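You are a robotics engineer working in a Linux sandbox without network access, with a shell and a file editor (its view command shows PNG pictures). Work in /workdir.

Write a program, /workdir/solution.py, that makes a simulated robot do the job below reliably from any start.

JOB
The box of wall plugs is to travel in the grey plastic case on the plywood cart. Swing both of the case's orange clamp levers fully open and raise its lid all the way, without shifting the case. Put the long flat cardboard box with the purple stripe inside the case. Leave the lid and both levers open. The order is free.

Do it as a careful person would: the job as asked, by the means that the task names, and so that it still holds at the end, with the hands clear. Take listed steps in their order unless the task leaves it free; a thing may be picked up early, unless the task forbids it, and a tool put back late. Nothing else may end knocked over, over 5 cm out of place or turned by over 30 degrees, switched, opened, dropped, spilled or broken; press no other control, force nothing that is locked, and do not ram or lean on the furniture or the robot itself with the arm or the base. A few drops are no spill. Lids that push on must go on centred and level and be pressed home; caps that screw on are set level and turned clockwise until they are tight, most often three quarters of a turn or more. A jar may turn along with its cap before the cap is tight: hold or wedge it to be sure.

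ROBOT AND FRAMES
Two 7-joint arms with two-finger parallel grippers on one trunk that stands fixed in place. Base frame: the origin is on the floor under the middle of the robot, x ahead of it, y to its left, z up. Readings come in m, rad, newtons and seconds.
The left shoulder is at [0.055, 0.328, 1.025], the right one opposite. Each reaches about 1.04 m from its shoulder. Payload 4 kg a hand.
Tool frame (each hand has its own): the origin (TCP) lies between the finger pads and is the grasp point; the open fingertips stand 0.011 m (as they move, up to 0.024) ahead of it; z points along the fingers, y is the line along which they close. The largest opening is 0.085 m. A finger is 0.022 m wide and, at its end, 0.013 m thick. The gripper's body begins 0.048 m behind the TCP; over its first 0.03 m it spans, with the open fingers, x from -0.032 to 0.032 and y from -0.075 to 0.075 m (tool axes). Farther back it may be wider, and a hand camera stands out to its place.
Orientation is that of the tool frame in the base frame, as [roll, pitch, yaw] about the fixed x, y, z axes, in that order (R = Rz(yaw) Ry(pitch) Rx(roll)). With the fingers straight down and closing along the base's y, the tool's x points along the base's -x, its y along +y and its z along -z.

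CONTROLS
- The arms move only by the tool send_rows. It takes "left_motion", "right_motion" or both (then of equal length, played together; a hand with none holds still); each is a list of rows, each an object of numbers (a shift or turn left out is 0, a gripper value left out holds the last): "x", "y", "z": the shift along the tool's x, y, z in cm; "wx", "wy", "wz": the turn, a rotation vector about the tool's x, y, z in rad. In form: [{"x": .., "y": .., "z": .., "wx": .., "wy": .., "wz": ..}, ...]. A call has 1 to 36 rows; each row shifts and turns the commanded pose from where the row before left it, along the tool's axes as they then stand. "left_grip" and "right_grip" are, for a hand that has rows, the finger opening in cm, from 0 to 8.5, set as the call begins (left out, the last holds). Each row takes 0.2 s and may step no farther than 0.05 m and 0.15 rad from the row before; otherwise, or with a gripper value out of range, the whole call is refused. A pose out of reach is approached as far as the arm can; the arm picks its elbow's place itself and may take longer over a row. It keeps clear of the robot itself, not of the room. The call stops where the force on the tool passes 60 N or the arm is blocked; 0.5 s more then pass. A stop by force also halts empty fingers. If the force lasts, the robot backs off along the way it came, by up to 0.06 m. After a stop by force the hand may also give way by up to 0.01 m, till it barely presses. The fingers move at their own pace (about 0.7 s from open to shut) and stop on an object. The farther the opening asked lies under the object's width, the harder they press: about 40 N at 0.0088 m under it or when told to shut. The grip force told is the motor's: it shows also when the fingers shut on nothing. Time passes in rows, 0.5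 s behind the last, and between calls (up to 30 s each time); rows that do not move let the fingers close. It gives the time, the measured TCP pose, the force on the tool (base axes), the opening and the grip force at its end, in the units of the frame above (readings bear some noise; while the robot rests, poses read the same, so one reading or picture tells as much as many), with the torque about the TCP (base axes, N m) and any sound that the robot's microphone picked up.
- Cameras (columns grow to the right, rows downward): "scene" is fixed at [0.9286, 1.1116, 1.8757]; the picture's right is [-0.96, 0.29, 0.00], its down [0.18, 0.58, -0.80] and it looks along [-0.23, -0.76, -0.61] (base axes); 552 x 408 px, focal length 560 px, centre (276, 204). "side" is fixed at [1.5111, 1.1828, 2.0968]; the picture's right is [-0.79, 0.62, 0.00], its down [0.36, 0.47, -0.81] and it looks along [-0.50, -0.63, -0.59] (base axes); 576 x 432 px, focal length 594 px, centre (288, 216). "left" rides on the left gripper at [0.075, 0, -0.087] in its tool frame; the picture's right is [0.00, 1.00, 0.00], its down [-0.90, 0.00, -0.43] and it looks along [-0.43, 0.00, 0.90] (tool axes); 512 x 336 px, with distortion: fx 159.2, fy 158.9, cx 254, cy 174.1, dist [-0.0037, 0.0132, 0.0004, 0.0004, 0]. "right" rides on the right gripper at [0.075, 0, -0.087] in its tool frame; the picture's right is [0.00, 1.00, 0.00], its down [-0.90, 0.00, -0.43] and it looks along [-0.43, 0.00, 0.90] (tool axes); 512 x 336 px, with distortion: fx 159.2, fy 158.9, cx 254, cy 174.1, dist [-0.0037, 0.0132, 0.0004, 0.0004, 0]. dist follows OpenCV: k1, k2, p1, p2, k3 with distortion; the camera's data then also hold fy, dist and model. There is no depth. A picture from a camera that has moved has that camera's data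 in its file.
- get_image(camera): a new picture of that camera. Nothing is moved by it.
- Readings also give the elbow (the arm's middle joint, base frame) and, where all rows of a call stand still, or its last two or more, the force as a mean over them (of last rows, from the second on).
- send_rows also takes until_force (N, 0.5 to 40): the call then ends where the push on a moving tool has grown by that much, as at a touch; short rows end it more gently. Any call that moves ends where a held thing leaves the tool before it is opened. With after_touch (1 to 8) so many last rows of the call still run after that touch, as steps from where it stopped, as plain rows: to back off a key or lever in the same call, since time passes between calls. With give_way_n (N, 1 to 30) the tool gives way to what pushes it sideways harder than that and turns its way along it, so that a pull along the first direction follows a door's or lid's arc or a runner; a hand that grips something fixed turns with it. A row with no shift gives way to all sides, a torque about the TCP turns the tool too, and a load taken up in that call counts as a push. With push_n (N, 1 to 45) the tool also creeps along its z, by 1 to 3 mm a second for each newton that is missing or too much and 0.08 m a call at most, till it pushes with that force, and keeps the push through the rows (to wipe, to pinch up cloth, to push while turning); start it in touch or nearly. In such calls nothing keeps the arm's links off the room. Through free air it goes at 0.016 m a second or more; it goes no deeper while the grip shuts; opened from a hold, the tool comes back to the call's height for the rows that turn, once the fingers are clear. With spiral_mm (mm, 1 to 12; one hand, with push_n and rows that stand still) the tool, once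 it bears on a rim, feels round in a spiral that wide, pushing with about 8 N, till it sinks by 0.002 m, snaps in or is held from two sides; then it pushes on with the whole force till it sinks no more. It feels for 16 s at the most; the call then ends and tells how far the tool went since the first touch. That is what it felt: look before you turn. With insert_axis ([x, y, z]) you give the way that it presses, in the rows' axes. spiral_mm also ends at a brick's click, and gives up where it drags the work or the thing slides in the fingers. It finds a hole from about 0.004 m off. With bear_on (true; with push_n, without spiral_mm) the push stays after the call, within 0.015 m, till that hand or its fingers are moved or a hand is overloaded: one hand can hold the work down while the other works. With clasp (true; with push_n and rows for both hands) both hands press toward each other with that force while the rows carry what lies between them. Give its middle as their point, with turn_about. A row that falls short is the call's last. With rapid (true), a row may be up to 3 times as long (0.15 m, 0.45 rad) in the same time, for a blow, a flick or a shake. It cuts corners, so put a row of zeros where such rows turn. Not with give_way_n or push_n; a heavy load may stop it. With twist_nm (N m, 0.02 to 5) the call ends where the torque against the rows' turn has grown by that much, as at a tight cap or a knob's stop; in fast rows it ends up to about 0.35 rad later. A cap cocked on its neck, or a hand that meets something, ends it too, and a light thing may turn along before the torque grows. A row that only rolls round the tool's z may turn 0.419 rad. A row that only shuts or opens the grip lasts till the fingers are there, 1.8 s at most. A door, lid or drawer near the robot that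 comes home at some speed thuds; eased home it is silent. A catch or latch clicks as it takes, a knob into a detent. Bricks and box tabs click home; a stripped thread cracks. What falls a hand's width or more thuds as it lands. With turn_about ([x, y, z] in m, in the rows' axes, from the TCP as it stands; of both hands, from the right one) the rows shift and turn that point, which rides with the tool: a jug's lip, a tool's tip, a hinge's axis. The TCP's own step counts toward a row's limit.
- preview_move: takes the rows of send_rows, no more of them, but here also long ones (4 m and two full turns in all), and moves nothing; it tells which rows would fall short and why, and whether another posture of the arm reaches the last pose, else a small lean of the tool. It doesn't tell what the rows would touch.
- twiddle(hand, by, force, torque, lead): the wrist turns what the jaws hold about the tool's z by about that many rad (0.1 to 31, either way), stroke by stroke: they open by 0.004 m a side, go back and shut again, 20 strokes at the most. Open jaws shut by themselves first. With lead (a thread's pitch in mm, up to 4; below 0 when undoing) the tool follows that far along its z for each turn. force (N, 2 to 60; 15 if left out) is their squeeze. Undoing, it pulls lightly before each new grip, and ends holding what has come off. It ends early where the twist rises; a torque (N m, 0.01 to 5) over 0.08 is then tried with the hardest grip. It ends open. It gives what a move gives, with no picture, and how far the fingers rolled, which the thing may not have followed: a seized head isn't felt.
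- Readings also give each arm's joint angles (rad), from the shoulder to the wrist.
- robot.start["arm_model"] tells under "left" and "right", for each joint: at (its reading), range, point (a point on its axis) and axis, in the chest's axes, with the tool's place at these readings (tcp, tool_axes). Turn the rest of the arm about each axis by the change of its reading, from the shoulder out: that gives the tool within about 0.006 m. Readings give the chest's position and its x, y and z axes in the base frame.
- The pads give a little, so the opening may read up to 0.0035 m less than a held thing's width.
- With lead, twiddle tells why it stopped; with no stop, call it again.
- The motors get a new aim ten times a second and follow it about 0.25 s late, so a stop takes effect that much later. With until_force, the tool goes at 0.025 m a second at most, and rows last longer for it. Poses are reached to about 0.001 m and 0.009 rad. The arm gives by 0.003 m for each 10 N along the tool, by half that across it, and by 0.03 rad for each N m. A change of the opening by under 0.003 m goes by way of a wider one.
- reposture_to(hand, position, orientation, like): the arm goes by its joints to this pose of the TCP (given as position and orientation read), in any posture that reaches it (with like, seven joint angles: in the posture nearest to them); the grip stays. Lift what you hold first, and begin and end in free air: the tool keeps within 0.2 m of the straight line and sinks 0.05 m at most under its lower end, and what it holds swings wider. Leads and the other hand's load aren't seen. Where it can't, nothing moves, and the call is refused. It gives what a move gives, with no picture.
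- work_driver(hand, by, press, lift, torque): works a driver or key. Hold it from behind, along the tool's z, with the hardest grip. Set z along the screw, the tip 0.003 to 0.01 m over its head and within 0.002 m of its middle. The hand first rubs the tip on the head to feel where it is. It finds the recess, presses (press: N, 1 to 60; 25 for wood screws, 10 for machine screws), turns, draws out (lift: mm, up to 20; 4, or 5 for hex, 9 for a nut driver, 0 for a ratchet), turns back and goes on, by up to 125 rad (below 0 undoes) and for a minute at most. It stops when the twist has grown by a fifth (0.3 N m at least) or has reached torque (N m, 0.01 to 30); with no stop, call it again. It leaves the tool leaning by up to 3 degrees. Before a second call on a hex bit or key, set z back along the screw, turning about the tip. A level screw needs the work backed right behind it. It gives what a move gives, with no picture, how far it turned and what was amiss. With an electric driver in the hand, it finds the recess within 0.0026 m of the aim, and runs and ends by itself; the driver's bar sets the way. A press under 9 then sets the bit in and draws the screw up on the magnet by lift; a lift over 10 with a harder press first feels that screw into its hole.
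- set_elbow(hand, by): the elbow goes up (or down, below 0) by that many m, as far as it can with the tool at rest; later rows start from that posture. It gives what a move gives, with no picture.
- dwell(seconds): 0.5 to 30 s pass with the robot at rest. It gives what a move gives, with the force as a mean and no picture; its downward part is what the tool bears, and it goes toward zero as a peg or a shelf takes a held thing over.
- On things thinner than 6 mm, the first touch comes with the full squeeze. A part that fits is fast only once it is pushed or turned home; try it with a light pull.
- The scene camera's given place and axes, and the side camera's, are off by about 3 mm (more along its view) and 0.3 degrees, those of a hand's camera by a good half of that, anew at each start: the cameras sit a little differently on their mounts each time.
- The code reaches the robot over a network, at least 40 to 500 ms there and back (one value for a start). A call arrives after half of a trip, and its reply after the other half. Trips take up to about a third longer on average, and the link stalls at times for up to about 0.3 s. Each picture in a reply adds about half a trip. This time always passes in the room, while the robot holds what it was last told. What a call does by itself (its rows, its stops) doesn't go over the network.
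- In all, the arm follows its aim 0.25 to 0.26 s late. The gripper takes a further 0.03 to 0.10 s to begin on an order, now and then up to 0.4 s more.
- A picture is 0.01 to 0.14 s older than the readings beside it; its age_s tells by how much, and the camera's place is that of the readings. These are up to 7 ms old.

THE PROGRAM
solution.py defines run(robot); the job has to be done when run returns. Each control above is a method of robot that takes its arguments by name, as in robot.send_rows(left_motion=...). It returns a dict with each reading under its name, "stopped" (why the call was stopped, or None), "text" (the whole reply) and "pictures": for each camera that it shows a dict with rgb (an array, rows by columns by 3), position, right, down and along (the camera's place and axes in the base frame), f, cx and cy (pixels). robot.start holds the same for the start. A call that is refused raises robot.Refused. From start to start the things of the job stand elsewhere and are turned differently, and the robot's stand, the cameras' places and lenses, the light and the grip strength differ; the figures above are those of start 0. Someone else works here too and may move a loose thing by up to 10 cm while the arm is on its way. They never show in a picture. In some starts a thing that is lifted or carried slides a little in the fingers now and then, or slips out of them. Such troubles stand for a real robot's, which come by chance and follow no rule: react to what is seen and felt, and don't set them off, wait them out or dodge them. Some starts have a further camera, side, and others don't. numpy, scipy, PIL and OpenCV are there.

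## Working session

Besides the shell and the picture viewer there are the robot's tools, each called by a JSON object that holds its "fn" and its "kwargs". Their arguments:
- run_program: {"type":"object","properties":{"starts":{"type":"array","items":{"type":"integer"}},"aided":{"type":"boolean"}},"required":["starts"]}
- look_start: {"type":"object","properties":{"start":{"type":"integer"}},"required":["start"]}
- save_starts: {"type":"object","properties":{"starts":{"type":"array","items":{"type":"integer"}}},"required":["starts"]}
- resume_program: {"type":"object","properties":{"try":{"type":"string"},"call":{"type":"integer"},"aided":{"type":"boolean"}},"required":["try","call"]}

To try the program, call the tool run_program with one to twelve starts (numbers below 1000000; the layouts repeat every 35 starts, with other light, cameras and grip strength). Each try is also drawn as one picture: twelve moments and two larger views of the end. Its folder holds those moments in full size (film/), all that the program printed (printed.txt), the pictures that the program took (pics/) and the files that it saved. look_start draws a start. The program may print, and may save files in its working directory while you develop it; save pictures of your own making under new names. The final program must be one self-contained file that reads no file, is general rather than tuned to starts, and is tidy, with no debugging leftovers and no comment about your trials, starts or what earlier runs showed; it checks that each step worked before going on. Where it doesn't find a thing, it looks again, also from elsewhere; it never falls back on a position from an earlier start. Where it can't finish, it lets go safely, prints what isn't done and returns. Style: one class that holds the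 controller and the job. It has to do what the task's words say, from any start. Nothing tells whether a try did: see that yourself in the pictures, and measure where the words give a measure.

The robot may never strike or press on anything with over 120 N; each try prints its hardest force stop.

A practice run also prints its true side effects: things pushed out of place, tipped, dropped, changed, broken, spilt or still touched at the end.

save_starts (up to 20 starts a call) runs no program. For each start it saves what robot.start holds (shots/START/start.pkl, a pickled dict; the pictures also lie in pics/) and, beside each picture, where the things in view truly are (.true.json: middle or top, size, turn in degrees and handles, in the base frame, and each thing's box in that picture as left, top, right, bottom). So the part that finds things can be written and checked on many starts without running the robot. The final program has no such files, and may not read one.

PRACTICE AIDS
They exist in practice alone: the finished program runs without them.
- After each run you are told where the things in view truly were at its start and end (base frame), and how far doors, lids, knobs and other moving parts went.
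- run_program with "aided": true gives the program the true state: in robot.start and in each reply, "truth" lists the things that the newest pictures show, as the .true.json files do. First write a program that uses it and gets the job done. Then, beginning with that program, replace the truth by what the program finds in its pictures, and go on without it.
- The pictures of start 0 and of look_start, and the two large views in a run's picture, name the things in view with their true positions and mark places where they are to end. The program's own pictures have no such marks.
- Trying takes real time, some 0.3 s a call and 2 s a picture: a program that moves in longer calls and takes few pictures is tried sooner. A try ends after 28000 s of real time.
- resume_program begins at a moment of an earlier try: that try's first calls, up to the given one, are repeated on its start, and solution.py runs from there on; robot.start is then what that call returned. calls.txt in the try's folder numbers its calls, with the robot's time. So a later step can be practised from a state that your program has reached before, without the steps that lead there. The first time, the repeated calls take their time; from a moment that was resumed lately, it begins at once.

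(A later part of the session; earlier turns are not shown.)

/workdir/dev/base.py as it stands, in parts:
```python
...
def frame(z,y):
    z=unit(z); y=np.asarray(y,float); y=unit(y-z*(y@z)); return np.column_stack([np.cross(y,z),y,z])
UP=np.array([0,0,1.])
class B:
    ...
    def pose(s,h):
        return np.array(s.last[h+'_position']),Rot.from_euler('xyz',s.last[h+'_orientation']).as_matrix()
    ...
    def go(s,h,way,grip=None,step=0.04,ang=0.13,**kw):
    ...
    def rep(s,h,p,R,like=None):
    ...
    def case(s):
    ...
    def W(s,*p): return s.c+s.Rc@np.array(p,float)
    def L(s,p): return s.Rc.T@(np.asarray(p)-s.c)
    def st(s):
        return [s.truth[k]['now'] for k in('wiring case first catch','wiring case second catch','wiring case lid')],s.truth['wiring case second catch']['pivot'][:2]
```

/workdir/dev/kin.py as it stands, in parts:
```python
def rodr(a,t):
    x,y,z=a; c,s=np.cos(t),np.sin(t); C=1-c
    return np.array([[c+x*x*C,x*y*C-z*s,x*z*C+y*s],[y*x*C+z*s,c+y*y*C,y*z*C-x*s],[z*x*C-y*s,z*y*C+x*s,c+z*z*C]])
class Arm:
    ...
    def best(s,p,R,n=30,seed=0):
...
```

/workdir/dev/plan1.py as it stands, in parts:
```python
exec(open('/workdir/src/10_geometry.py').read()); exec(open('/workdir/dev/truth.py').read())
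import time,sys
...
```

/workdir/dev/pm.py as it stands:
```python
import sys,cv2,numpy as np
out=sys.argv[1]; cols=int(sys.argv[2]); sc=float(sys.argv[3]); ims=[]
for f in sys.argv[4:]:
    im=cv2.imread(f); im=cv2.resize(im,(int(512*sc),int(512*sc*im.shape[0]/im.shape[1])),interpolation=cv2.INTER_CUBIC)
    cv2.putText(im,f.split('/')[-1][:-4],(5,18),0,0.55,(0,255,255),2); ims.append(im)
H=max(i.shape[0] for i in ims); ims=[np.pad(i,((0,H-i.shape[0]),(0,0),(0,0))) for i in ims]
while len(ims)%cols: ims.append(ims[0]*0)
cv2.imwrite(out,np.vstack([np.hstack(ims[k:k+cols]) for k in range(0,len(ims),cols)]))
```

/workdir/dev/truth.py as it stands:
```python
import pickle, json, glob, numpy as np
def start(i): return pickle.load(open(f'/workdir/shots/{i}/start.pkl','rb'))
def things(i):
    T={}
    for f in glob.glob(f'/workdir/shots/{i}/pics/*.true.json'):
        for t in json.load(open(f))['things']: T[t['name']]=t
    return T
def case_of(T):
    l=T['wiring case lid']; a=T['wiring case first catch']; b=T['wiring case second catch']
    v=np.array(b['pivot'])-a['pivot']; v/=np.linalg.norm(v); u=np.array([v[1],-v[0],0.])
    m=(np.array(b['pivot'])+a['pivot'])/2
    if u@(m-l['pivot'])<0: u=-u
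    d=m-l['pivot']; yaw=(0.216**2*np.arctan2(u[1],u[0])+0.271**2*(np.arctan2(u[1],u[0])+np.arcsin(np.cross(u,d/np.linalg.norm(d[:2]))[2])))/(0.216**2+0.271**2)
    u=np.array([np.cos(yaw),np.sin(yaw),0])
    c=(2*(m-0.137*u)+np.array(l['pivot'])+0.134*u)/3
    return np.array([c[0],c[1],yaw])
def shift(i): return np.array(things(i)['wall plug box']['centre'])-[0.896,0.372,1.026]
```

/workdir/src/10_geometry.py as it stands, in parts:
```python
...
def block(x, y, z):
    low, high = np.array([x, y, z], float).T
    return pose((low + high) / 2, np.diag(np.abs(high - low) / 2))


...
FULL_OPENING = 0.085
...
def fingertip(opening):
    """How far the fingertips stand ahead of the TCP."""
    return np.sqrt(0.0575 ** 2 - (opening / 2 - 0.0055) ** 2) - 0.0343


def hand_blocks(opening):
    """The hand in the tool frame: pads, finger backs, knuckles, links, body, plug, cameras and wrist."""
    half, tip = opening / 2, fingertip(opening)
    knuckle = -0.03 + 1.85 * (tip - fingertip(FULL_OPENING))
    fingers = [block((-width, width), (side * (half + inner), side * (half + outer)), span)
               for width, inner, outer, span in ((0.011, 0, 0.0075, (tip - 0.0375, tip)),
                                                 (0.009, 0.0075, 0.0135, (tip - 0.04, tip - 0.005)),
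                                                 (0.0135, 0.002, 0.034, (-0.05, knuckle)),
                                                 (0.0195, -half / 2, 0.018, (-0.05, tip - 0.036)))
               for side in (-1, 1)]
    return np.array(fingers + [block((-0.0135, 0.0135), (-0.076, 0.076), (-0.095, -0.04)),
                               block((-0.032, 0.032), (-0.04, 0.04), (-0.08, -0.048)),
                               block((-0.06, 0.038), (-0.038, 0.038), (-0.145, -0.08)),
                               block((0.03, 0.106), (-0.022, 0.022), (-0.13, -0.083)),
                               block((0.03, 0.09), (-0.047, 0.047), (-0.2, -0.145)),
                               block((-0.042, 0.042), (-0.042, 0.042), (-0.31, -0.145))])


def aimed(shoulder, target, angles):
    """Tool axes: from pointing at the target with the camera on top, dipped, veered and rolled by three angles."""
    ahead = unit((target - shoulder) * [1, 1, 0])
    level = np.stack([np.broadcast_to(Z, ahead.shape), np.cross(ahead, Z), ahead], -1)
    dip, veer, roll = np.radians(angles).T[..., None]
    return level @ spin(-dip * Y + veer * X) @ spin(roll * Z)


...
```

```bash
cd /workdir; cat dev/e2.py; cat dev/e3.py; for r in 007 008; do echo == $r; cut -c1-150 runs/${r}_start3/printed.txt | head -50; done; ls -la runs/011_start3; tail -3 runs/011_start3/calls.txt
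```

```text
def run(robot):
    b=B(robot); b.case()
    h='right'; A=Arm(robot.start,h)
    R=frame(-UP,-b.v if frame(-UP,-b.v)[:,0]@b.u>0 else b.v)
    p=b.W(0.1,-0.05,1.1)
    b.rep(h,p,R,A.ik(p,R,b.last['right_joint angles']))
    for v in(-0.108,0.108):
        b.go(h,[(b.W(0.144,v,1.02),R)],grip=0)
        b.go(h,[(b.W(0.144,v,1.007),R)],step=0.004)
        def pt(t,d):
            t=np.radians(t); return b.W(0.137+0.051*np.sin(t)-0.005*np.cos(t)+0.012*np.cos(t),v,0.935+0.051*np.cos(t)+0.005*np.sin(t)+0.024-d)
        b.go(h,[(pt(t,0.004),R) for t in range(5,41,5)])
        b.go(h,[(pt(t,0.002),R) for t in range(45,76,5)])
        b.go(h,[(pt(80,0.001),R)],still=2)
        b.go(h,[(pt(80,0.003),R)],still=2)
        b.go(h,[(b.W(0.18,v,1.04),R)])
    b.pic(h)
    # lid: finger tilted 45 deg pointing inwards, closing direction across
    R=frame(-UP-b.u,np.cross(b.v,-UP-b.u)); 
    R0=b.cmd[h][1]
    R=frame(-UP*0.6-b.u,R0[:,1])
    tip=lambda u,z: b.W(u,0,z)-R[:,2]*0.024
    b.go(h,[(tip(0.18,1.03),R)])
    b.go(h,[(tip(0.16,0.955),R)])
    b.go(h,[(tip(0.13,0.955),R)],step=0.004,until_force=2)
    p=b.cmd[h][0]+b.u*0.002
    b.go(h,[(p,R)])
    for k in range(1,7):
        b.go(h,[(p+UP*0.008*k,R)],still=3,step=0.004)
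    b.pic(h)
    b.go(h,[(b.cmd[h][0]+b.u*0.03,R)],step=0.005,still=4)
    b.pic(h); print(b.st())
def run(robot):
    b=B(robot); b.case()
    h='right'; A=Arm(robot.start,h)
    import io,contextlib
    out=[]
    with contextlib.redirect_stdout(io.StringIO()) as buf:
        back=unit([-1,0.25*-1,0]); side=np.cross(UP,-back)
        tgt=b.W(0.07,-0.04,0.99)
        for mode,grip,angs in [('y',0,[0,15,30,45,60,70]),('x',0,[10,20,30,40,50,60,70]),('x',8.5,[70,60,50,40,30,20,10,0]),('x',3.0,[20,40,60])]:
            for i,a in enumerate(angs):
                t=np.radians(a); z=-UP*np.cos(t)-back*np.sin(t)
                R=frame(z,-side) if mode=='y' else frame(z,np.cross(z,side))
                p=tgt+UP*(0.075 if grip>1 else 0.05)
                if i==0 and (mode=='y' or a==10):
                    b.go(h,[(b.cmd[h][0]+UP*0.05,b.cmd[h][1])])
                    if mode=='y':
                        R=frame(z,side); q=A.ik(p+UP*0.04,R,b.last['right_joint angles']); b.rep(h,p+UP*0.04,R,q)
                if mode=='y':
                    R=frame(z,side) if a==0 else frame(z,side)
                b.go(h,[(p+UP*0.02,R),(p,R)],grip=grip) if not (mode=='y' and a>40) else None
                if mode=='y' and a>40: continue
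                r=b.go(h,[(p-UP*0.08,R)],step=0.004,until_force=2.5)
                pp,RR=b.pose(h)
                out.append((mode,grip,a,np.round(-RR[2],3),round(1000*(pp[2]-0.99),1),r['right_force'],r['right_finger_gap'],bool(r['stopped'])))
                b.go(h,[(p+UP*0.02,R)])
    for o in out: print(o)
    open('log.txt','w').write(buf.getvalue())
    # look at the right gripper with the left camera
    for k,(g,flip) in enumerate([(0,0),(3,0),(8.5,0),(0,1),(8.5,1)]):
        R=frame(-UP,[1,0,0] if not flip else [0,1,0]); p=np.array([0.45,-0.05,1.15])
        if k==0:
            b.go(h,[(b.cmd[h][0]+UP*0.08,b.cmd[h][1])]); 
            if b.cmd[h][1][:,1]@R[:,1]<0: sg=-1
            else: sg=1
        R=frame(-UP,sg*R[:,1] if not flip else R[:,1])
        b.go(h,[(p,R)],grip=g,still=3)
        if k==0:
            Rl=frame([0,-np.cos(0.444),np.sin(0.444)],[1,0,0]); 
            if Rl[2,0]<0: Rl=frame(Rl[:,2],[-1,0,0])
            Rl=frame([0,-1,0],Rl[:,1]); pl=np.array([0.45,0.03,1.16])
            Al=Arm(robot.start,'left'); b.rep('left',pl+[0,0.1,0],Rl,Al.best(pl+[0,0.1,0],Rl)); b.go('left',[(pl,Rl)],until_force=4)
        r=b.pic('left',f'g_{k}'); pickle.dump(b.last,open(f'gl_{k}.pkl','wb'))
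== 007
rep right 14.7 [0.5933, -0.1453, 1.0999] [0.564, 0.675, 0.609, 0.782, -0.368, 1.765, -2.491] None
go t 16.1 at [ 144.5 -108.  1020.7] err [ 0.5 -0.   0.7] 0.003 F [ 0.6 -0.6  0.3] gap 0.0 ([0.0, 0.0, -0.0], [0.679, -0.283]) 
go t 17.7 at [ 144.1 -108.5 1010.9] err [ 0.1 -0.5  3.9] 0.003 F [0.2 0.2 7.4] gap 0.0 ([-0.0, 0.0, -0.0], [0.679, -0.283]) 
go t 18.9 at [ 144.2 -108.4 1010.8] err [-1.8 -0.4  3.8] 0.005 F [ 0.6 -1.5  7.6] gap 0.0 ([0.0, 0.0, -0.0], [0.679, -0.283]) 
go t 20.1 at [ 146.7 -108.4 1010.8] err [-1.3 -0.4  3.8] 0.007 F [-1.2 -0.6  6.9] gap 0.0 ([2.6, 0.0, -0.0], [0.679, -0.283]) 
go t 21.3 at [ 149.1 -108.4 1010.8] err [-0.9 -0.4  3.8] 0.007 F [-1.5 -0.1  7.4] gap 0.0 ([5.2, 0.0, -0.0], [0.679, -0.283]) 
go t 22.6 at [ 150.6 -108.5 1010.8] err [-1.4 -0.5  3.8] 0.005 F [-0.6  0.3  6.8] gap 0.0 ([7.0, 0.0, -0.0], [0.679, -0.283]) 
go t 23.8 at [ 153.4 -108.3 1010.3] err [-0.6 -0.3  3.3] 0.004 F [ 0.2 -1.3  7.5] gap 0.0 ([10.0, 0.0, -0.0], [0.679, -0.283]) 
go t 25.0 at [ 155.3 -108.5 1010.3] err [-0.7 -0.5  3.3] 0.004 F [-0.3 -1.4  7.6] gap 0.0 ([12.1, 0.0, -0.0], [0.679, -0.283]) 
go t 26.2 at [ 158.1 -108.4 1009.9] err [ 0.1 -0.4  2.9] 0.003 F [-0.3 -0.6  5.3] gap 0.0 ([15.4, 0.0, -0.0], [0.679, -0.283]) 
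go t 27.4 at [ 159.6 -108.4 1009.3] err [-0.4 -0.4  2.3] 0.004 F [-0.1 -1.   4.5] gap 0.0 ([17.1, 0.0, -0.0], [0.679, -0.283]) 
go t 28.7 at [ 162.  -108.4 1008.9] err [ 0.  -0.4  1.9] 0.004 F [ 0.5 -1.5  4.7] gap 0.0 ([19.8, 0.0, -0.0], [0.679, -0.283]) 
go t 29.9 at [ 163.7 -108.3 1008.5] err [-0.3 -0.3  1.5] 0.004 F [ 1.  -0.6  2.4] gap 0.0 ([21.7, -0.0, -0.0], [0.679, -0.283]) 
go t 31.1 at [ 167.  -107.6 1007.2] err [1.  0.4 0.2] 0.004 F [ 0.5 -0.1  0.3] gap 0.0 ([24.7, 0.0, -0.0], [0.679, -0.283]) 
go t 31.9 at [ 165.5 -107.6 1036.4] err [-0.5  0.4 -0.6] 0.002 F [ 0.1 -1.   0.3] gap 0.0 ([24.7, 0.0, -0.0], [0.679, -0.283]) 
([24.7, 0.0, -0.0], [0.679, -0.283])
== 008
rep right 14.7 [0.5933, -0.1453, 1.0999] [0.564, 0.675, 0.609, 0.782, -0.368, 1.765, -2.491] None
go t 16.1 at [ 144.5 -108.  1020.7] err [ 0.5 -0.   0.7] 0.003 F [ 0.6 -0.6  0.3] gap 0.0 ([0.0, 0.0, -0.0], [0.679, -0.283]) 
go t 17.5 at [ 144.2 -108.1 1010.9] err [ 0.2 -0.1  3.9] 0.002 F [ 2.5 -0.1  6.9] gap 0.0 ([-0.0, 0.0, -0.0], [0.679, -0.283]) 
go t 19.7 at [ 176.6 -108.1 1002.1] err [ 1.4 -0.1  4.8] 0.004 F [ 5.6 -3.3 10.1] gap 0.0 ([37.5, 0.0, -0.0], [0.679, -0.283]) 
go t 21.9 at [ 188.4 -107.8  975.3] err [0.3 0.2 0.3] 0.004 F [-0.6  0.7  0.7] gap 0.0 ([79.9, 0.0, -0.0], [0.681, -0.28]) ['heard: click']
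go t 23.1 at [ 189.1 -107.9  972.8] err [0.7 0.1 1. ] 0.003 F [0.1 0.1 2.1] gap 0.0 ([80.0, 0.0, -0.0], [0.681, -0.28]) 
go t 24.3 at [ 189.2 -107.9  972.7] err [0.8 0.1 2.9] 0.002 F [ 0.8 -1.   7.1] gap 0.0 ([80.0, 0.0, -0.0], [0.681, -0.28]) 
go t 25.3 at [ 180.8 -106.9 1039.2] err [ 0.8  1.1 -0.8] 0.002 F [-0.6  1.  -1. ] gap 0.0 ([80.0, 0.0, -0.0], [0.681, -0.28]) 
go t 27.1 at [ 145.3  109.7 1019.6] err [ 1.3  1.7 -0.4] 0.002 F [-0.4 -0.1  0.5] gap 0.0 ([80.0, 0.0, -0.0], [0.681, -0.28]) 
go t 28.6 at [ 145.2  109.2 1010.7] err [1.2 1.2 3.7] 0.007 F [-0.1  1.6  5.2] gap 0.0 ([80.0, 0.1, -0.0], [0.681, -0.28]) 
go t 30.8 at [176.5 108.2 999.8] err [1.4 0.2 2.5] 0.003 F [ 2.1 -1.2  3.4] gap 0.0 ([80.0, 37.2, -0.0], [0.681, -0.28]) 
go t 32.8 at [191.  109.1 975.3] err [2.9 1.1 0.3] 0.007 F [3.7 1.1 0.9] gap 0.0 ([80.0, 71.7, -0.0], [0.683, -0.279]) 
go t 34.0 at [190.7 109.2 971. ] err [ 2.3  1.2 -0.8] 0.006 F [ 3.  -0.2 -0.2] gap 0.0 ([80.0, 78.1, -0.0], [0.684, -0.278]) ['heard: click']
go t 35.2 at [191.2 108.8 969.8] err [2.8 0.8 0. ] 0.005 F [2.9 0.8 0.5] gap 0.0 ([80.0, 79.7, -0.0], [0.685, -0.278]) 
go t 36.4 at [ 179.   108.1 1040.8] err [-1.   0.1  0.8] 0.002 F [ 0.1  0.8 -0.3] gap 0.0 ([80.0, 79.9, -0.0], [0.685, -0.278]) 
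go t 38.9 at [ 2.0050e+02 -1.0000e-01  1.0424e+03] err [-0.1 -0.1  0.1] 0.001 F [-0.4  0.1  0.8] gap 0.0 ([80.0, 79.9, -0.0], [0.685, -0.278]) 
go t 40.0 at [ 1.800e+02 -6.000e-01  9.665e+02] err [-0.6 -0.6 -0.8] 0.002 F [0.1 0.3 0.1] gap 0.0 ([80.0, 79.9, -0.0], [0.685, -0.278]) 
go t 42.2 at [ 1.502e+02 -7.000e-01  9.665e+02] err [-0.4 -0.7 -0.8] 0.002 F [0.1 0.4 0.9] gap 0.0 ([80.0, 79.9, -0.0], [0.685, -0.278]) 
go t 43.0 at [153.   -1.1 967.6] err [ 0.4 -1.1  0.3] 0.002 F [-0.8  0.   0. ] gap 0.0 ([80.0, 79.9, -0.0], [0.685, -0.278]) 
go t 44.9 at [ 1.540e+02 -2.000e-01  9.746e+02] err [ 1.4 -0.2 -0.7] 0.003 F [ 0.8 -0.3  0.2] gap 0.0 ([80.0, 79.9, 0.0], [0.685, -0.278]) 
go t 46.7 at [1.540e+02 2.000e-01 9.822e+02] err [ 1.4  0.2 -1.1] 0.003 F [ 0.6 -0.5 -1.6] gap 0.0 ([80.0, 80.0, 1.5], [0.685, -0.278]) 
go t 48.5 at [1.540e+02 3.000e-01 9.906e+02] err [ 1.4  0.3 -0.7] 0.002 F [ 0.4 -0.3 -1.5] gap 0.0 ([80.0, 80.0, 3.3], [0.685, -0.278]) 
go t 50.3 at [ 1.531e+02 -1.000e-01  9.987e+02] err [ 0.5 -0.1 -0.6] 0.002 F [ 1.6 -0.1 -1.3] gap 0.0 ([80.0, 80.0, 4.9], [0.685, -0.278]) 
go t 52.1 at [1.5400e+02 4.0000e-01 1.0073e+03] err [ 1.4  0.4 -0. ] 0.002 F [ 1.2 -0.5  0.1] gap 0.0 ([80.0, 80.0, 6.5], [0.685, -0.278]) 
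go t 54.0 at [1.5350e+02 3.0000e-01 1.0157e+03] err [0.9 0.3 0.4] 0.003 F [ 0.3 -0.3 -1.2] gap 0.0 ([80.0, 80.0, 8.2], [0.685, -0.278]) 
go t 56.8 at [ 1.841e+02 -1.000e-01  1.016e+03] err [ 1.6 -0.1  0.7] 0.002 F [-0.1 -0.6  0.2] gap 0.0 ([80.0, 80.0, -0.0], [0.685, -0.278]) ['heard: t
([80.0, 80.0, -0.0], [0.685, -0.278])
total 1544
drwxr-xr-x  4 agent agent    4096 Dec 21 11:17 .
drwxr-xr-x 11 agent agent    4096 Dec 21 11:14 ..
-rw-r--r--  1 agent agent     937 Jan  1  1970 calls.txt
drwxr-xr-x  2 agent agent    4096 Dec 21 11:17 film
-rw-r--r--  1 agent agent 1546588 Jan  1  1970 film.png
drwxr-xr-x  2 agent agent    4096 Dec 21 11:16 pics
-rw-r--r--  1 agent agent    3802 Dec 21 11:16 printed.txt
-rw-r--r--  1 agent agent    6621 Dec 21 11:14 solution.py
45 93.4 s get_image
46 93.6 s get_image
47 93.8 s get_image
```

```bash
cd /workdir; cat > dev/e6.py <<'E'
import io,contextlib
def run(robot):
    b=B(robot); b.case()
    h='right'; A=Arm(robot.start,h); out=[]
    with contextlib.redirect_stdout(io.StringIO()) as buf:
        z=-b.u; side=np.cross(UP,z)
        R0=frame(z,-UP)
        p=b.W(0.16,-0.07,1.15); b.rep(h,p,R0,A.best(p,R0))
        for grip,roll,zs in [(0,0,[15,6,-2,-10,-18,-28,-38,-48,-58,-75]),(0,45,[15,0,-12,-24,-38,-52,-66]),(0,90,[5,-10,-25,-40,-55,-70,-85]),(8.5,0,[2,-6,-14,-22,-32,-45,-60])]:
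            R=R0@rodr([0,0,1],np.radians(roll))
            if roll and R[2,0]<0: R=R0@rodr([0,0,1],-np.radians(roll))
            b.go(h,[(b.W(0.16,-0.07,1.1),b.cmd[h][1]),(b.W(0.16,-0.07,1.1),R)],grip=grip)
            hgt=0.99+(0.06 if grip else 0.015)
            for z0 in zs:
                b.go(h,[(b.cmd[h][0]*[1,1,0]+UP*max(hgt+0.03,b.cmd[h][0][2]),R),(b.W(0.13+z0/1000,-0.07,hgt+0.03),R)])
                r=b.go(h,[(b.W(0.13+z0/1000,-0.07,0.99),R)],step=0.005,until_force=2.5)
                pp,RR=b.pose(h); hgt=pp[2]
                out.append((grip,np.round(-RR[2],2),z0,round(1000*(b.L(pp)[0]-0.13),1),round(1000*(pp[2]-0.99),1),r['right_force'],bool(r['stopped']),b.st()[1]))
    for o in out: print(*o)
    for mot in ([dict(z=30)],[dict(wz=3.0),dict(wz=3.0)],[dict(z=-5),dict(x=3)]):
        r=robot.preview_move(right_motion=mot); print({k:v for k,v in r.items()})
E
cat dev/base.py dev/kin.py dev/e6.py > solution.py
```

```text
(no output)
```

{"fn": "run_program", "kwargs": {"starts": [3], "aided": true}}

```text
start 3: the program ran to its end; ended at 124 s after 70 calls; force stops 0; side effects: case elec lid is still touched; case elec lid was not taken as far as it goes; picture: runs/012_start3/film.png
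truly, at the start (base frame, m): wiring case first catch middle [0.526, -0.13, 0.959], turned to 0.0 degrees (shut 0.0, open 80.0); wiring case second catch middle [0.679, -0.283, 0.959], turned to 0.0 degrees (shut 0.0, open 80.0); wiring case lid middle [0.699, -0.109, 0.978], turned to -0.0 degrees (shut 0.0, open 105.0); wall plug box middle [0.896, 0.372, 1.026], turned 175.0 degrees; cover cap bag middle [0.559, 0.345, 0.974]; hinge pack middle [0.546, 0.338, 0.921], turned -139.0 degrees; fittings carton middle [0.59, 0.286, 0.929], turned -139.0 degrees; lid middle [0.694, 0.281, 1.08], turned -135.0 degrees; shelf pin bag middle [0.578, 0.189, 0.901]; hand wipe tub middle [0.694, 0.281, 0.982], turned -135.0 degrees; spirit level middle [0.612, 0.619, 0.914], turned -132.0 degrees
truly, at the end (base frame, m): wiring case first catch middle [0.526, -0.13, 0.959], turned to 0.0 degrees (shut 0.0, open 80.0); wiring case second catch middle [0.679, -0.283, 0.959], turned to 0.0 degrees (shut 0.0, open 80.0); wiring case lid middle [0.699, -0.109, 0.978], turned to -0.0 degrees (shut 0.0, open 105.0); wall plug box middle [0.896, 0.372, 1.026], turned 175.0 degrees; wiring case middle [0.7, -0.109, 0.922], turned -45.0 degrees; cover cap bag middle [0.559, 0.345, 0.974]; hinge pack middle [0.546, 0.338, 0.921], turned -139.0 degrees; fittings carton middle [0.59, 0.286, 0.929], turned -139.0 degrees; lid middle [0.694, 0.281, 1.08], turned -135.0 degrees; shelf pin bag middle [0.578, 0.189, 0.901]; hand wipe tub middle [0.694, 0.281, 0.982], turned -135.0 degrees; plastic packer middle [0.778, 0.156, 0.883], turned -120.0 degrees; spirit level middle [0.612, 0.619, 0.914], turned -132.0 degrees
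truly, parts that move: wiring case first catch turns from 0 (shut) to 80 (open) degrees: 0 at the start, 0 to 0.1 on the way, 0 at the end; wiring case second catch turns from 0 (shut) to 80 (open) degrees: 0 at the start, 0 to 0 on the way, 0 at the end; wiring case lid turns from 0 (shut) to 105 (open) degrees: -0 at the start, -0 to -0 on the way, -0 at the end; sander switch slides from 0 (shut) to 14 (open) mm: 0 at the start, 0 to 0 on the way, 0 at the end
06], 'yaw': -120.0, 'tilt': 0, 'foot_top_z': [0.88, 0.886]}, {'name': 'spirit level', 'centre': [0.612, 0.619, 0.914], 'size': [0.68, 0.028, 0.068], 'yaw': -132.0, 'tilt': 0, 'foot_top_z': [0.88, 0.948]}], 'pictures': {}}
{'stopped': None, 'text': 'every row is in reach', 'every row is in reach': '', 'truth': [{'name': 'wiring case first catch', 'centre': [0.526, -0.13, 0.959], 'handles': [[0.525, -0.13, 0.979]], 'moves': 'turns', 'axis': [0.71, -0.71, 0.0], 'pivot': [0.526, -0.13, 0.935], 'now': 0.0, 'shut_open': [0.0, 80.0]}, {'name': 'wiring case second catch', 'centre': [0.679, -0.283, 0.959], 'handles': [[0.678, -0.283, 0.979]], 'moves': 'turns', 'axis': [0.71, -0.71, 0.0], 'pivot': [0.679, -0.283, 0.935], 'now': 0.0, 'shut_open': [0.0, 80.0]}, {'name': 'wiring case lid', 'centre': [0.699, -0.109, 0.978], 'handles': [[0.601, -0.208, 0.981]], 'moves': 'turns', 'axis': [-0.71, 0.71, 0.0], 'pivot': [0.794, -0.015, 0.977], 'now': -0.0, 'shut_open': [0.0, 105.0]}, {'name': 'wall plug box', 'centre': [0.896, 0.372, 1.026], 'size': [0.175, 0.05, 0.042], 'yaw': 175.0, 'tilt': 0, 'foot_top_z': [1.005, 1.047]}, {'name': 'wiring case', 'centre': [0.7, -0.109, 0.922], 'size': [0.36, 0.26, 0.085], 'yaw': -45.0, 'tilt': 0, 'foot_top_z': [0.88, 0.965]}, {'name': 'cover cap bag', 'centre': [0.559, 0.345, 0.974], 'corners':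 [[0.696, 0.367, 0.99], [0.602, 0.478, 0.983], [0.419, 0.321, 0.976], [0.516, 0.214, 0.991]], 'top_z': 0.994}, {'name': 'hinge pack', 'centre': [0.546, 0.338, 0.921], 'size': [0.27, 0.13, 0.075], 'yaw': -139.0, 'tilt': 0, 'foot_top_z': [0.884, 0.959]}, {'name': 'fittings carton', 'centre': [0.59, 0.286, 0.929], 'size': [0.33, 0.29, 0.098], 'yaw': -139.0, 'tilt': 0, 'foot_top_z': [0.88, 0.978]}, {'name': 'lid', 'centre': [0.694, 0.281, 1.08], 'size': [0.122, 0.122, 0.01], 'yaw': -135.0, 'tilt': 0, 'foot_top_z': [1.075, 1.085]}, {'name': 'shelf pin bag', 'centre': [0.578, 0.189, 0.901], 'corners': [[0.652, 0.186, 0.885], [0.585, 0.261, 0.911], [0.502, 0.187, 0.914], [0.573, 0.112, 0.911]], 'top_z': 0.915}, {'name': 'hand wipe tub', 'centre': [0.694, 0.281, 0.982], 'size': [0.114, 0.114, 0.197], 'yaw': -135.0, 'tilt': 0, 'foot_top_z': [0.884, 1.081]}, {'name': 'plastic packer', 'centre': [0.778, 0.156, 0.883], 'size': [0.1, 0.028, 0.006], 'yaw': -120.0, 'tilt': 0, 'foot_top_z': [0.88, 0.886]}, {'name': 'spirit level', 'centre': [0.612, 0.619, 0.914], 'size': [0.68, 0.028, 0.068], 'yaw': -132.0, 'tilt': 0, 'foot_top_z': [0.88, 0.948]}], 'pictures': {}}
```

```bash
cd /workdir; d=$(ls -d runs/* | tail -1); cut -c1-900 $d/printed.txt; tail -1 $d/calls.txt
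```

```text
0 [0. 1. 0.] 15 15.1 10.7 [0.4, 0.5, 1.5] True [0.679, -0.283]
0 [0. 1. 0.] 6 5.9 12.2 [-0.3, -0.1, 0.4] True [0.679, -0.283]
0 [0. 1. 0.] -2 -1.4 12.8 [-0.1, 0.4, 1.6] True [0.679, -0.283]
0 [0. 1. 0.] -10 -9.7 33.9 [0.7, 0.4, -0.2] True [0.679, -0.283]
0 [0. 1. 0.] -18 -19.6 34.7 [0.0, 0.0, 0.3] True [0.679, -0.283]
0 [0. 1. 0.] -28 -27.4 35.6 [-0.2, 0.5, 1.2] True [0.679, -0.283]
0 [0. 1. 0.] -38 -37.8 36.8 [0.4, 1.2, 0.9] True [0.679, -0.283]
0 [0. 1. 0.] -48 -47.5 38.1 [-0.2, 0.1, 0.4] True [0.679, -0.283]
0 [0. 1. 0.] -58 -58.0 39.1 [0.3, 0.6, 1.3] True [0.679, -0.283]
0 [0. 1. 0.] -75 -74.6 39.9 [-0.5, 0.4, 0.1] True [0.679, -0.283]
0 [-0.71  0.71 -0.  ] 15 14.4 14.7 [0.9, 1.0, 1.4] True [0.679, -0.283]
0 [-0.71  0.71 -0.  ] 0 -1.0 21.7 [0.7, 0.4, 0.0] True [0.679, -0.283]
0 [-0.71  0.71 -0.  ] -12 -11.3 25.3 [0.0, -0.6, 1.2] True [0.679, -0.283]
0 [-0.71  0.71  0.  ] -24 -23.0 26.3 [0.3, -0.5, 1.0] True [0.679, -0.283]
0 [-0.71  0.71  0.  ] -38 -38.9 27.7 [0.1, -0.1, 0.7] True [0.679, -0.283]
0 [-0.71  0.71  0.  ] -52 -51.4 28.3 [-0.2, -0.2, 0.6] True [0.679, -0.283]
0 [-0.71  0.71  0.  ] -66 -66.8 29.9 [0.4, -0.4, 0.6] True [0.679, -0.283]
0 [-1.  0. -0.] 5 5.4 10.0 [0.4, 0.4, 1.2] True [0.679, -0.283]
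0 [-1.  0. -0.] -10 -9.9 10.1 [-0.5, 0.3, 0.3] True [0.679, -0.283]
0 [-1.  0. -0.] -25 -24.8 19.0 [-0.1, -0.4, 0.1] True [0.679, -0.283]
0 [-1.  0. -0.] -40 -39.9 19.1 [0.3, 0.2, 1.3] True [0.679, -0.283]
0 [-1. -0.  0.] -55 -55.9 18.9 [-0.6, -1.0, 1.1] True [0.679, -0.283]
0 [-1. -0.  0.] -70 -70.1 29.0 [-0.3, 0.3, 0.2] True [0.679, -0.283]
0 [-1. -0. -0.] -85 -85.3 52.6 [-0.6, -0.2, 0.5] True [0.679, -0.283]
8.5 [0. 1. 0.] 2 2.6 53.7 [-0.4, 0.5, 2.1] True [0.679, -0.283]
8.5 [-0.  1.  0.] -6 -5.6 54.3 [0.0, 0.2, -1.2] True [0.679, -0.283]
8.5 [0. 1. 0.] -14 -15.2 56.5 [-0.8, 0.3, 1.1] True [0.679, -0.283]
8.5 [-0.  1.  0.] -22 -20.9 56.5 [-1.0, 0.3, 0.6] True [0.679, -0.283]
8.5 [-0.  1.  0.] -32 -31.4 58.2 [0.3, -1.6, 0.2] True [0.679, -0.283]
8.5 [-0.  1.  0.] -45 -45.6 78.9 [-0.1, 0.5, 0.5] True [0.679, -0.283]
8.5 [-0.  1.  0.] -60 -60.0 79.0 [-1.0, -0.2, 0.6] True [0.679, -0.283]
{'stopped': None, 'text': 'every row is in reach', 'every row is in reach': '', 'truth': [{'name': 'wiring case first catch', 'centre': [0.526, -0.13, 0.959], 'handles': [[0.525, -0.13, 0.979]], 'moves': 'turns', 'axis': [0.71, -0.71, 0.0], 'pivot': [0.526, -0.13, 0.935], 'now': 0.0, 'shut_open': [0.0, 80.0]}, {'name': 'wiring case second catch', 'centre': [0.679, -0.283, 0.959], 'handles': [[0.678, -0.283, 0.979]], 'moves': 'turns', 'axis': [0.71, -0.71, 0.0], 'pivot': [0.679, -0.283, 0.935], 'now': 0.0, 'shut_open': [0.0, 80.0]}, {'name': 'wiring case lid', 'centre': [0.699, -0.109, 0.978], 'handles': [[0.601, -0.208, 0.981]], 'moves': 'turns', 'axis': [-0.71, 0.71, 0.0], 'pivot': [0.794, -0.015, 0.977], 'now': -0.0, 'shut_open': [0.0, 105.0]}, {'name': 'wall plug box', 'centre': [0.896, 0.372, 1.026], 'size': [0.175, 0.05, 0.042], 'yaw': 175.0, 'tilt': 0, 'foot_top_z': [1.005, 1.047]}
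{'stopped': None, 'text': 'right hand would fall short: row 2 (row 2: joint 2, 7 at its end (1 is at the shoulder); short by 0.002 m and 1.658 rad; another posture of the arm reaches the last pose)', 'right hand would fall short': 'row 2 (row 2: joint 2, 7 at its end (1 is at the shoulder); short by 0.002 m and 1.658 rad; another posture of the arm reaches the last pose)', 'truth': [{'name': 'wiring case first catch', 'centre': [0.526, -0.13, 0.959], 'handles': [[0.525, -0.13, 0.979]], 'moves': 'turns', 'axis': [0.71, -0.71, 0.0], 'pivot': [0.526, -0.13, 0.935], 'now': 0.0, 'shut_open': [0.0, 80.0]}, {'name': 'wiring case second catch', 'centre': [0.679, -0.283, 0.959], 'handles': [[0.678, -0.283, 0.979]], 'moves': 'turns', 'axis': [0.71, -0.71, 0.0], 'pivot': [0.679, -0.283, 0.935], 'now': 0.0, 'shut_open': [0.0, 80.0]}, {'name': 'wiring case lid', 'centre': [0.699, -0.109, 0.978], 'han
{'stopped': None, 'text': 'every row is in reach', 'every row is in reach': '', 'truth': [{'name': 'wiring case first catch', 'centre': [0.526, -0.13, 0.959], 'handles': [[0.525, -0.13, 0.979]], 'moves': 'turns', 'axis': [0.71, -0.71, 0.0], 'pivot': [0.526, -0.13, 0.935], 'now': 0.0, 'shut_open': [0.0, 80.0]}, {'name': 'wiring case second catch', 'centre': [0.679, -0.283, 0.959], 'handles': [[0.678, -0.283, 0.979]], 'moves': 'turns', 'axis': [0.71, -0.71, 0.0], 'pivot': [0.679, -0.283, 0.935], 'now': 0.0, 'shut_open': [0.0, 80.0]}, {'name': 'wiring case lid', 'centre': [0.699, -0.109, 0.978], 'handles': [[0.601, -0.208, 0.981]], 'moves': 'turns', 'axis': [-0.71, 0.71, 0.0], 'pivot': [0.794, -0.015, 0.977], 'now': -0.0, 'shut_open': [0.0, 105.0]}, {'name': 'wall plug box', 'centre': [0.896, 0.372, 1.026], 'size': [0.175, 0.05, 0.042], 'yaw': 175.0, 'tilt': 0, 'foot_top_z': [1.005, 1.047]}
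70 123.8 s preview_move
```

```bash
cd /workdir; python - <<'E'
s=open('src/10_geometry.py').read()
old=s[s.index("def hand_blocks"):s.index("def aimed")]
new='''def hand_blocks(opening):
    """The hand in the tool frame: pads, finger backs, knuckles, links, body, plug, cameras and wrist."""
    half, tip = opening / 2, fingertip(opening)
    knuckle = -0.033 + 2.4 * (tip - fingertip(FULL_OPENING))
    fingers = [block((-width, width), (side * inner, side * outer), span)
               for width, inner, outer, span in ((0.011, half, half + 0.0075, (tip - 0.0375, tip)),
                                                 (0.009, half + 0.0075, half + 0.0135, (tip - 0.04, tip - 0.005)),
                                                 (0.007, half + 0.002, half + 0.036, (-0.07, knuckle)),
                                                 (0.0195, half / 2, half + 0.017, (-0.07, tip - 0.035)))
               for side in (-1, 1)]
    return np.array(fingers + [block((-0.031, 0.031), (-0.04, 0.04), (-0.08, -0.052)),
                               block((-0.06, 0.038), (-0.038, 0.038), (-0.145, -0.075)),
                               block((0.03, 0.106), (-0.022, 0.022), (-0.13, -0.083)),
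                               block((0.03, 0.09), (-0.047, 0.047), (-0.2, -0.145)),
                               block((-0.042, 0.042), (-0.042, 0.042), (-0.31, -0.145))])


'''
s=s.replace(old,new)
open('src/10_geometry.py','w').write(s)
E
python dev/plan1.py 0 2 5 22 25 26 27 28 32 | sed "s/'//g"
```

```text
0 136 0 right [-2.  -1.7] [ 50.  21. -36.] {spare: 0.037, tip: 0.01, gap: 0.008, room: -0.042, flat: 1.0, square: 0.998} real 0.040 1.2s
0 136 1 right [-2.2 -0.9] [ 74.  50. -57.] {spare: 0.039, tip: 0.014, gap: 0.01, room: -0.017, flat: 1.0, square: 0.959} real 0.080 1.2s
2 -41 0 right [-15.   -0.7] [ 59. -33.  28.] {spare: 0.044, tip: 0.015, gap: 0.008, room: -0.009, flat: 1.0, square: 0.964} real 0.080 1.5s
2 -41 1 right [-23.2  -4.7] [ 39.  20. -99.] {spare: 0.001, tip: 0.008, gap: -0.001, room: -0.052, flat: 1.0, square: 0.93} real 0.023 1.3s
5 43 0 right [-8.8 -1.7] [50.  1. -1.] {spare: 0.009, tip: 0.01, gap: 0.004, room: -0.01, flat: 1.0, square: 0.991} real 0.075 1.6s
5 43 1 right [-0.9 -0.7] [54. 11. -8.] {spare: 0.057, tip: 0.015, gap: 0.008, room: -0.009, flat: 1.0, square: 0.964} real 0.080 1.4s
22 -43 0 right [-14.   -0.9] [ 56. -24.  20.] {spare: 0.039, tip: 0.013, gap: 0.007, room: -0.013, flat: 1.0, square: 0.967} real 0.080 1.3s
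22 -43 1 right [-26.9 -11.6] [ 33.  14. -98.] {spare: -0.012, tip: 0.006, gap: -0.005, room: -0.064, flat: 1.0, square: 0.872} real -0.006 1.4s
25 -44 0 right [-30.2  -0.8] [ 57. -27.  22.] {spare: 0.04, tip: 0.014, gap: 0.008, room: -0.011, flat: 1.0, square: 0.962} real 0.080 1.3s
25 -44 1 right [-39.4  -7.7] [  35.   17. -103.] {spare: 0.0, tip: 0.006, gap: -0.005, room: -0.04, flat: 1.0, square: 0.898} real -0.007 1.5s
26 -50 0 right [-22.   -0.7] [ 59. -34.  29.] {spare: 0.039, tip: 0.015, gap: 0.008, room: -0.009, flat: 1.0, square: 0.964} real 0.080 1.2s
26 -50 1 right [-35.9  -4.6] [ 36.  20. -99.] {spare: 0.003, tip: 0.009, gap: -0.001, room: -0.054, flat: 1.0, square: 0.859} real 0.006 1.4s
27 41 0 right [-25.8  -7. ] [46.  2. -1.] {spare: -0.008, tip: 0.009, gap: -0.003, room: -0.01, flat: 1.0, square: 0.998} real 0.009 1.4s
27 41 1 right [-1.6 -0.8] [ 53.  14. -10.] {spare: 0.037, tip: 0.014, gap: 0.007, room: -0.008, flat: 1.0, square: 0.971} real 0.080 1.3s
28 -49 0 right [-27.6  -0.7] [ 59. -33.  27.] {spare: 0.038, tip: 0.015, gap: 0.009, room: -0.01, flat: 1.0, square: 0.962} real 0.080 1.3s
28 -49 1 right [-39.8  -5.5] [  38.   15. -101.] {spare: 0.001, tip: 0.007, gap: -0.002, room: -0.046, flat: 1.0, square: 0.879} real 0.001 1.5s
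32 38 0 right [-25.4 -12.7] [46.  4. -2.] {spare: -0.032, tip: 0.01, gap: -0.002, room: -0.036, flat: 1.0, square: 0.994} real 0.037 1.5s
32 38 1 right [-1.5 -1.4] [50.  3. -4.] {spare: 0.017, tip: 0.013, gap: 0.004, room: -0.008, flat: 1.0, square: 0.978} real 0.080 1.2s
```

```bash
cd /workdir; ls runs/009_start3 runs/009_start3/pics; cat dev/t2.py; python dev/pm.py view/m.png 3 1.0 runs/009_start3/pics/*left.png
```

```text
runs/009_start3:
calls.txt
film
film.png
g_0.pkl
g_1.pkl
g_2.pkl
g_3.pkl
g_4.pkl
gl_0.pkl
gl_1.pkl
gl_2.pkl
gl_3.pkl
gl_4.pkl
log.txt
pics
printed.txt
solution.py

runs/009_start3/pics:
000_left.json
000_left.png
000_right.json
000_right.png
000_scene.json
000_scene.png
000_side.json
000_side.png
091_left.json
091_left.png
093_left.json
093_left.png
096_left.json
096_left.png
098_left.json
098_left.png
100_left.json
100_left.png
exec(open('dev/ov.py').read())
from scipy.spatial.transform import Rotation as Rot
ims=[]
for k in range(5):
    pic=pickle.load(open(f'runs/009_start3/g_{k}.pkl','rb'))['pictures']['left']; l=pickle.load(open(f'runs/009_start3/gl_{k}.pkl','rb'))
    p=np.array(l['right_position']); R=Rot.from_euler('xyz',l['right_orientation']).as_matrix()
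    # rectify on the plane through the tool axis that faces the camera
    c=R.T@(pic['position']-p); ax=1 if abs(c[0])>abs(c[1]) else 0
    print(k,c)
    S=2.5; a,z=np.meshgrid(np.arange(-120,120,1/S),np.arange(-230,40,1/S))
    P=np.zeros(a.shape+(3,)); P[...,ax]=a/1000; P[...,2]=z/1000
    if ax==1: P[...,0]=np.sign(c[0])*0.013
    q=project(pic,P@R.T+p).astype(np.float32)
    im=cv2.remap(pic['rgb'][:,:,::-1],q[...,0],q[...,1],cv2.INTER_CUBIC); im=(255*(im/255.)**0.55).astype(np.uint8)
    for g in range(-120,120,20): cv2.line(im,(int((g+120)*S),0),(int((g+120)*S),999),(0,200,0) if g else (0,0,255),1)
    for g in range(-220,40,20): cv2.line(im,(0,int((g+230)*S)),(999,int((g+230)*S)),(0,200,0) if g else (0,0,255),1); cv2.putText(im,str(g),(2,int((g+230)*S)-2),0,0.4,(0,255,255),1)
    ims.append(im)
ims.append(ims[0]*0)
cv2.imwrite('view/a.png',np.vstack([np.hstack(ims[:3]),np.hstack(ims[3:])]))
```

View /workdir/view/m.png

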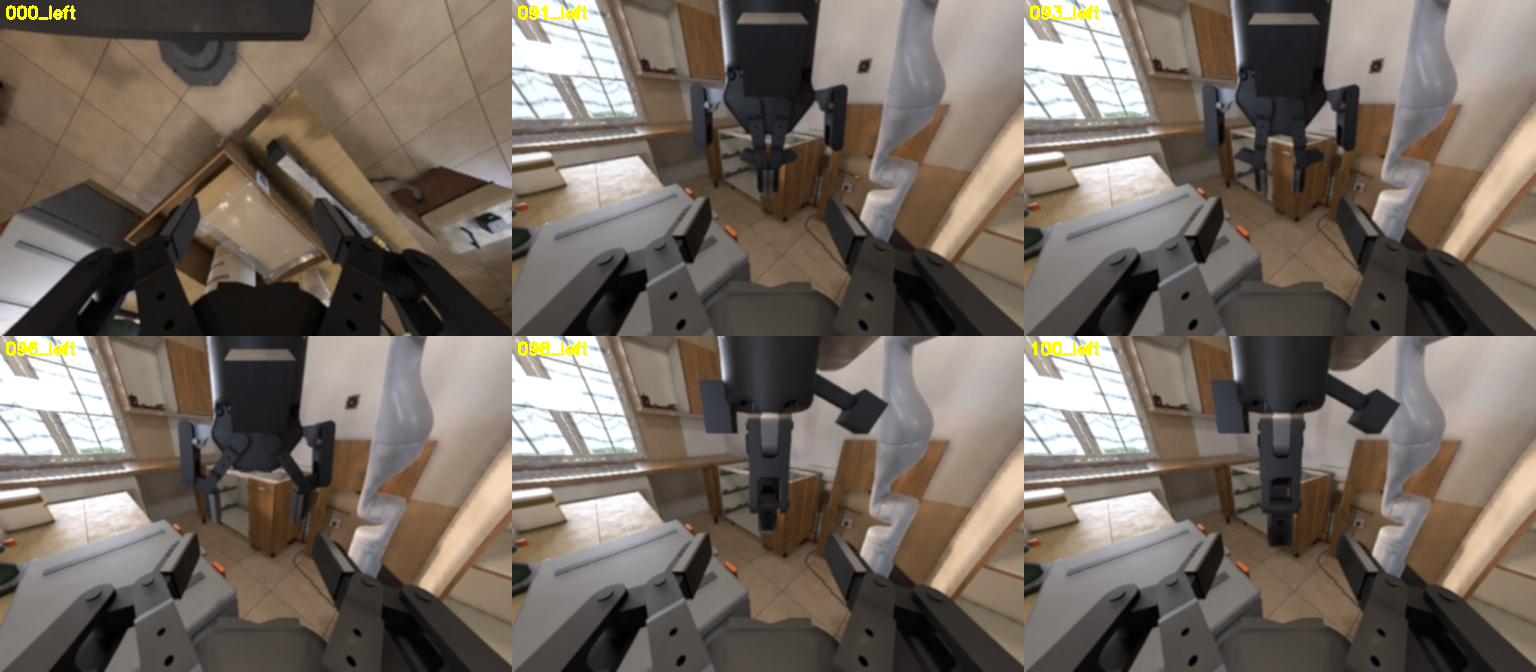

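```bash
cd /workdir; python dev/t2.py
```

```text
0 [ 0.16809906 -0.0006042  -0.08379976]
1 [ 0.16819878 -0.00070452 -0.08389972]
2 [ 0.16819878 -0.00070452 -0.08389972]
3 [ 0.00078245  0.16716484 -0.08426717]
4 [ 0.00088245  0.16716468 -0.08426727]
```

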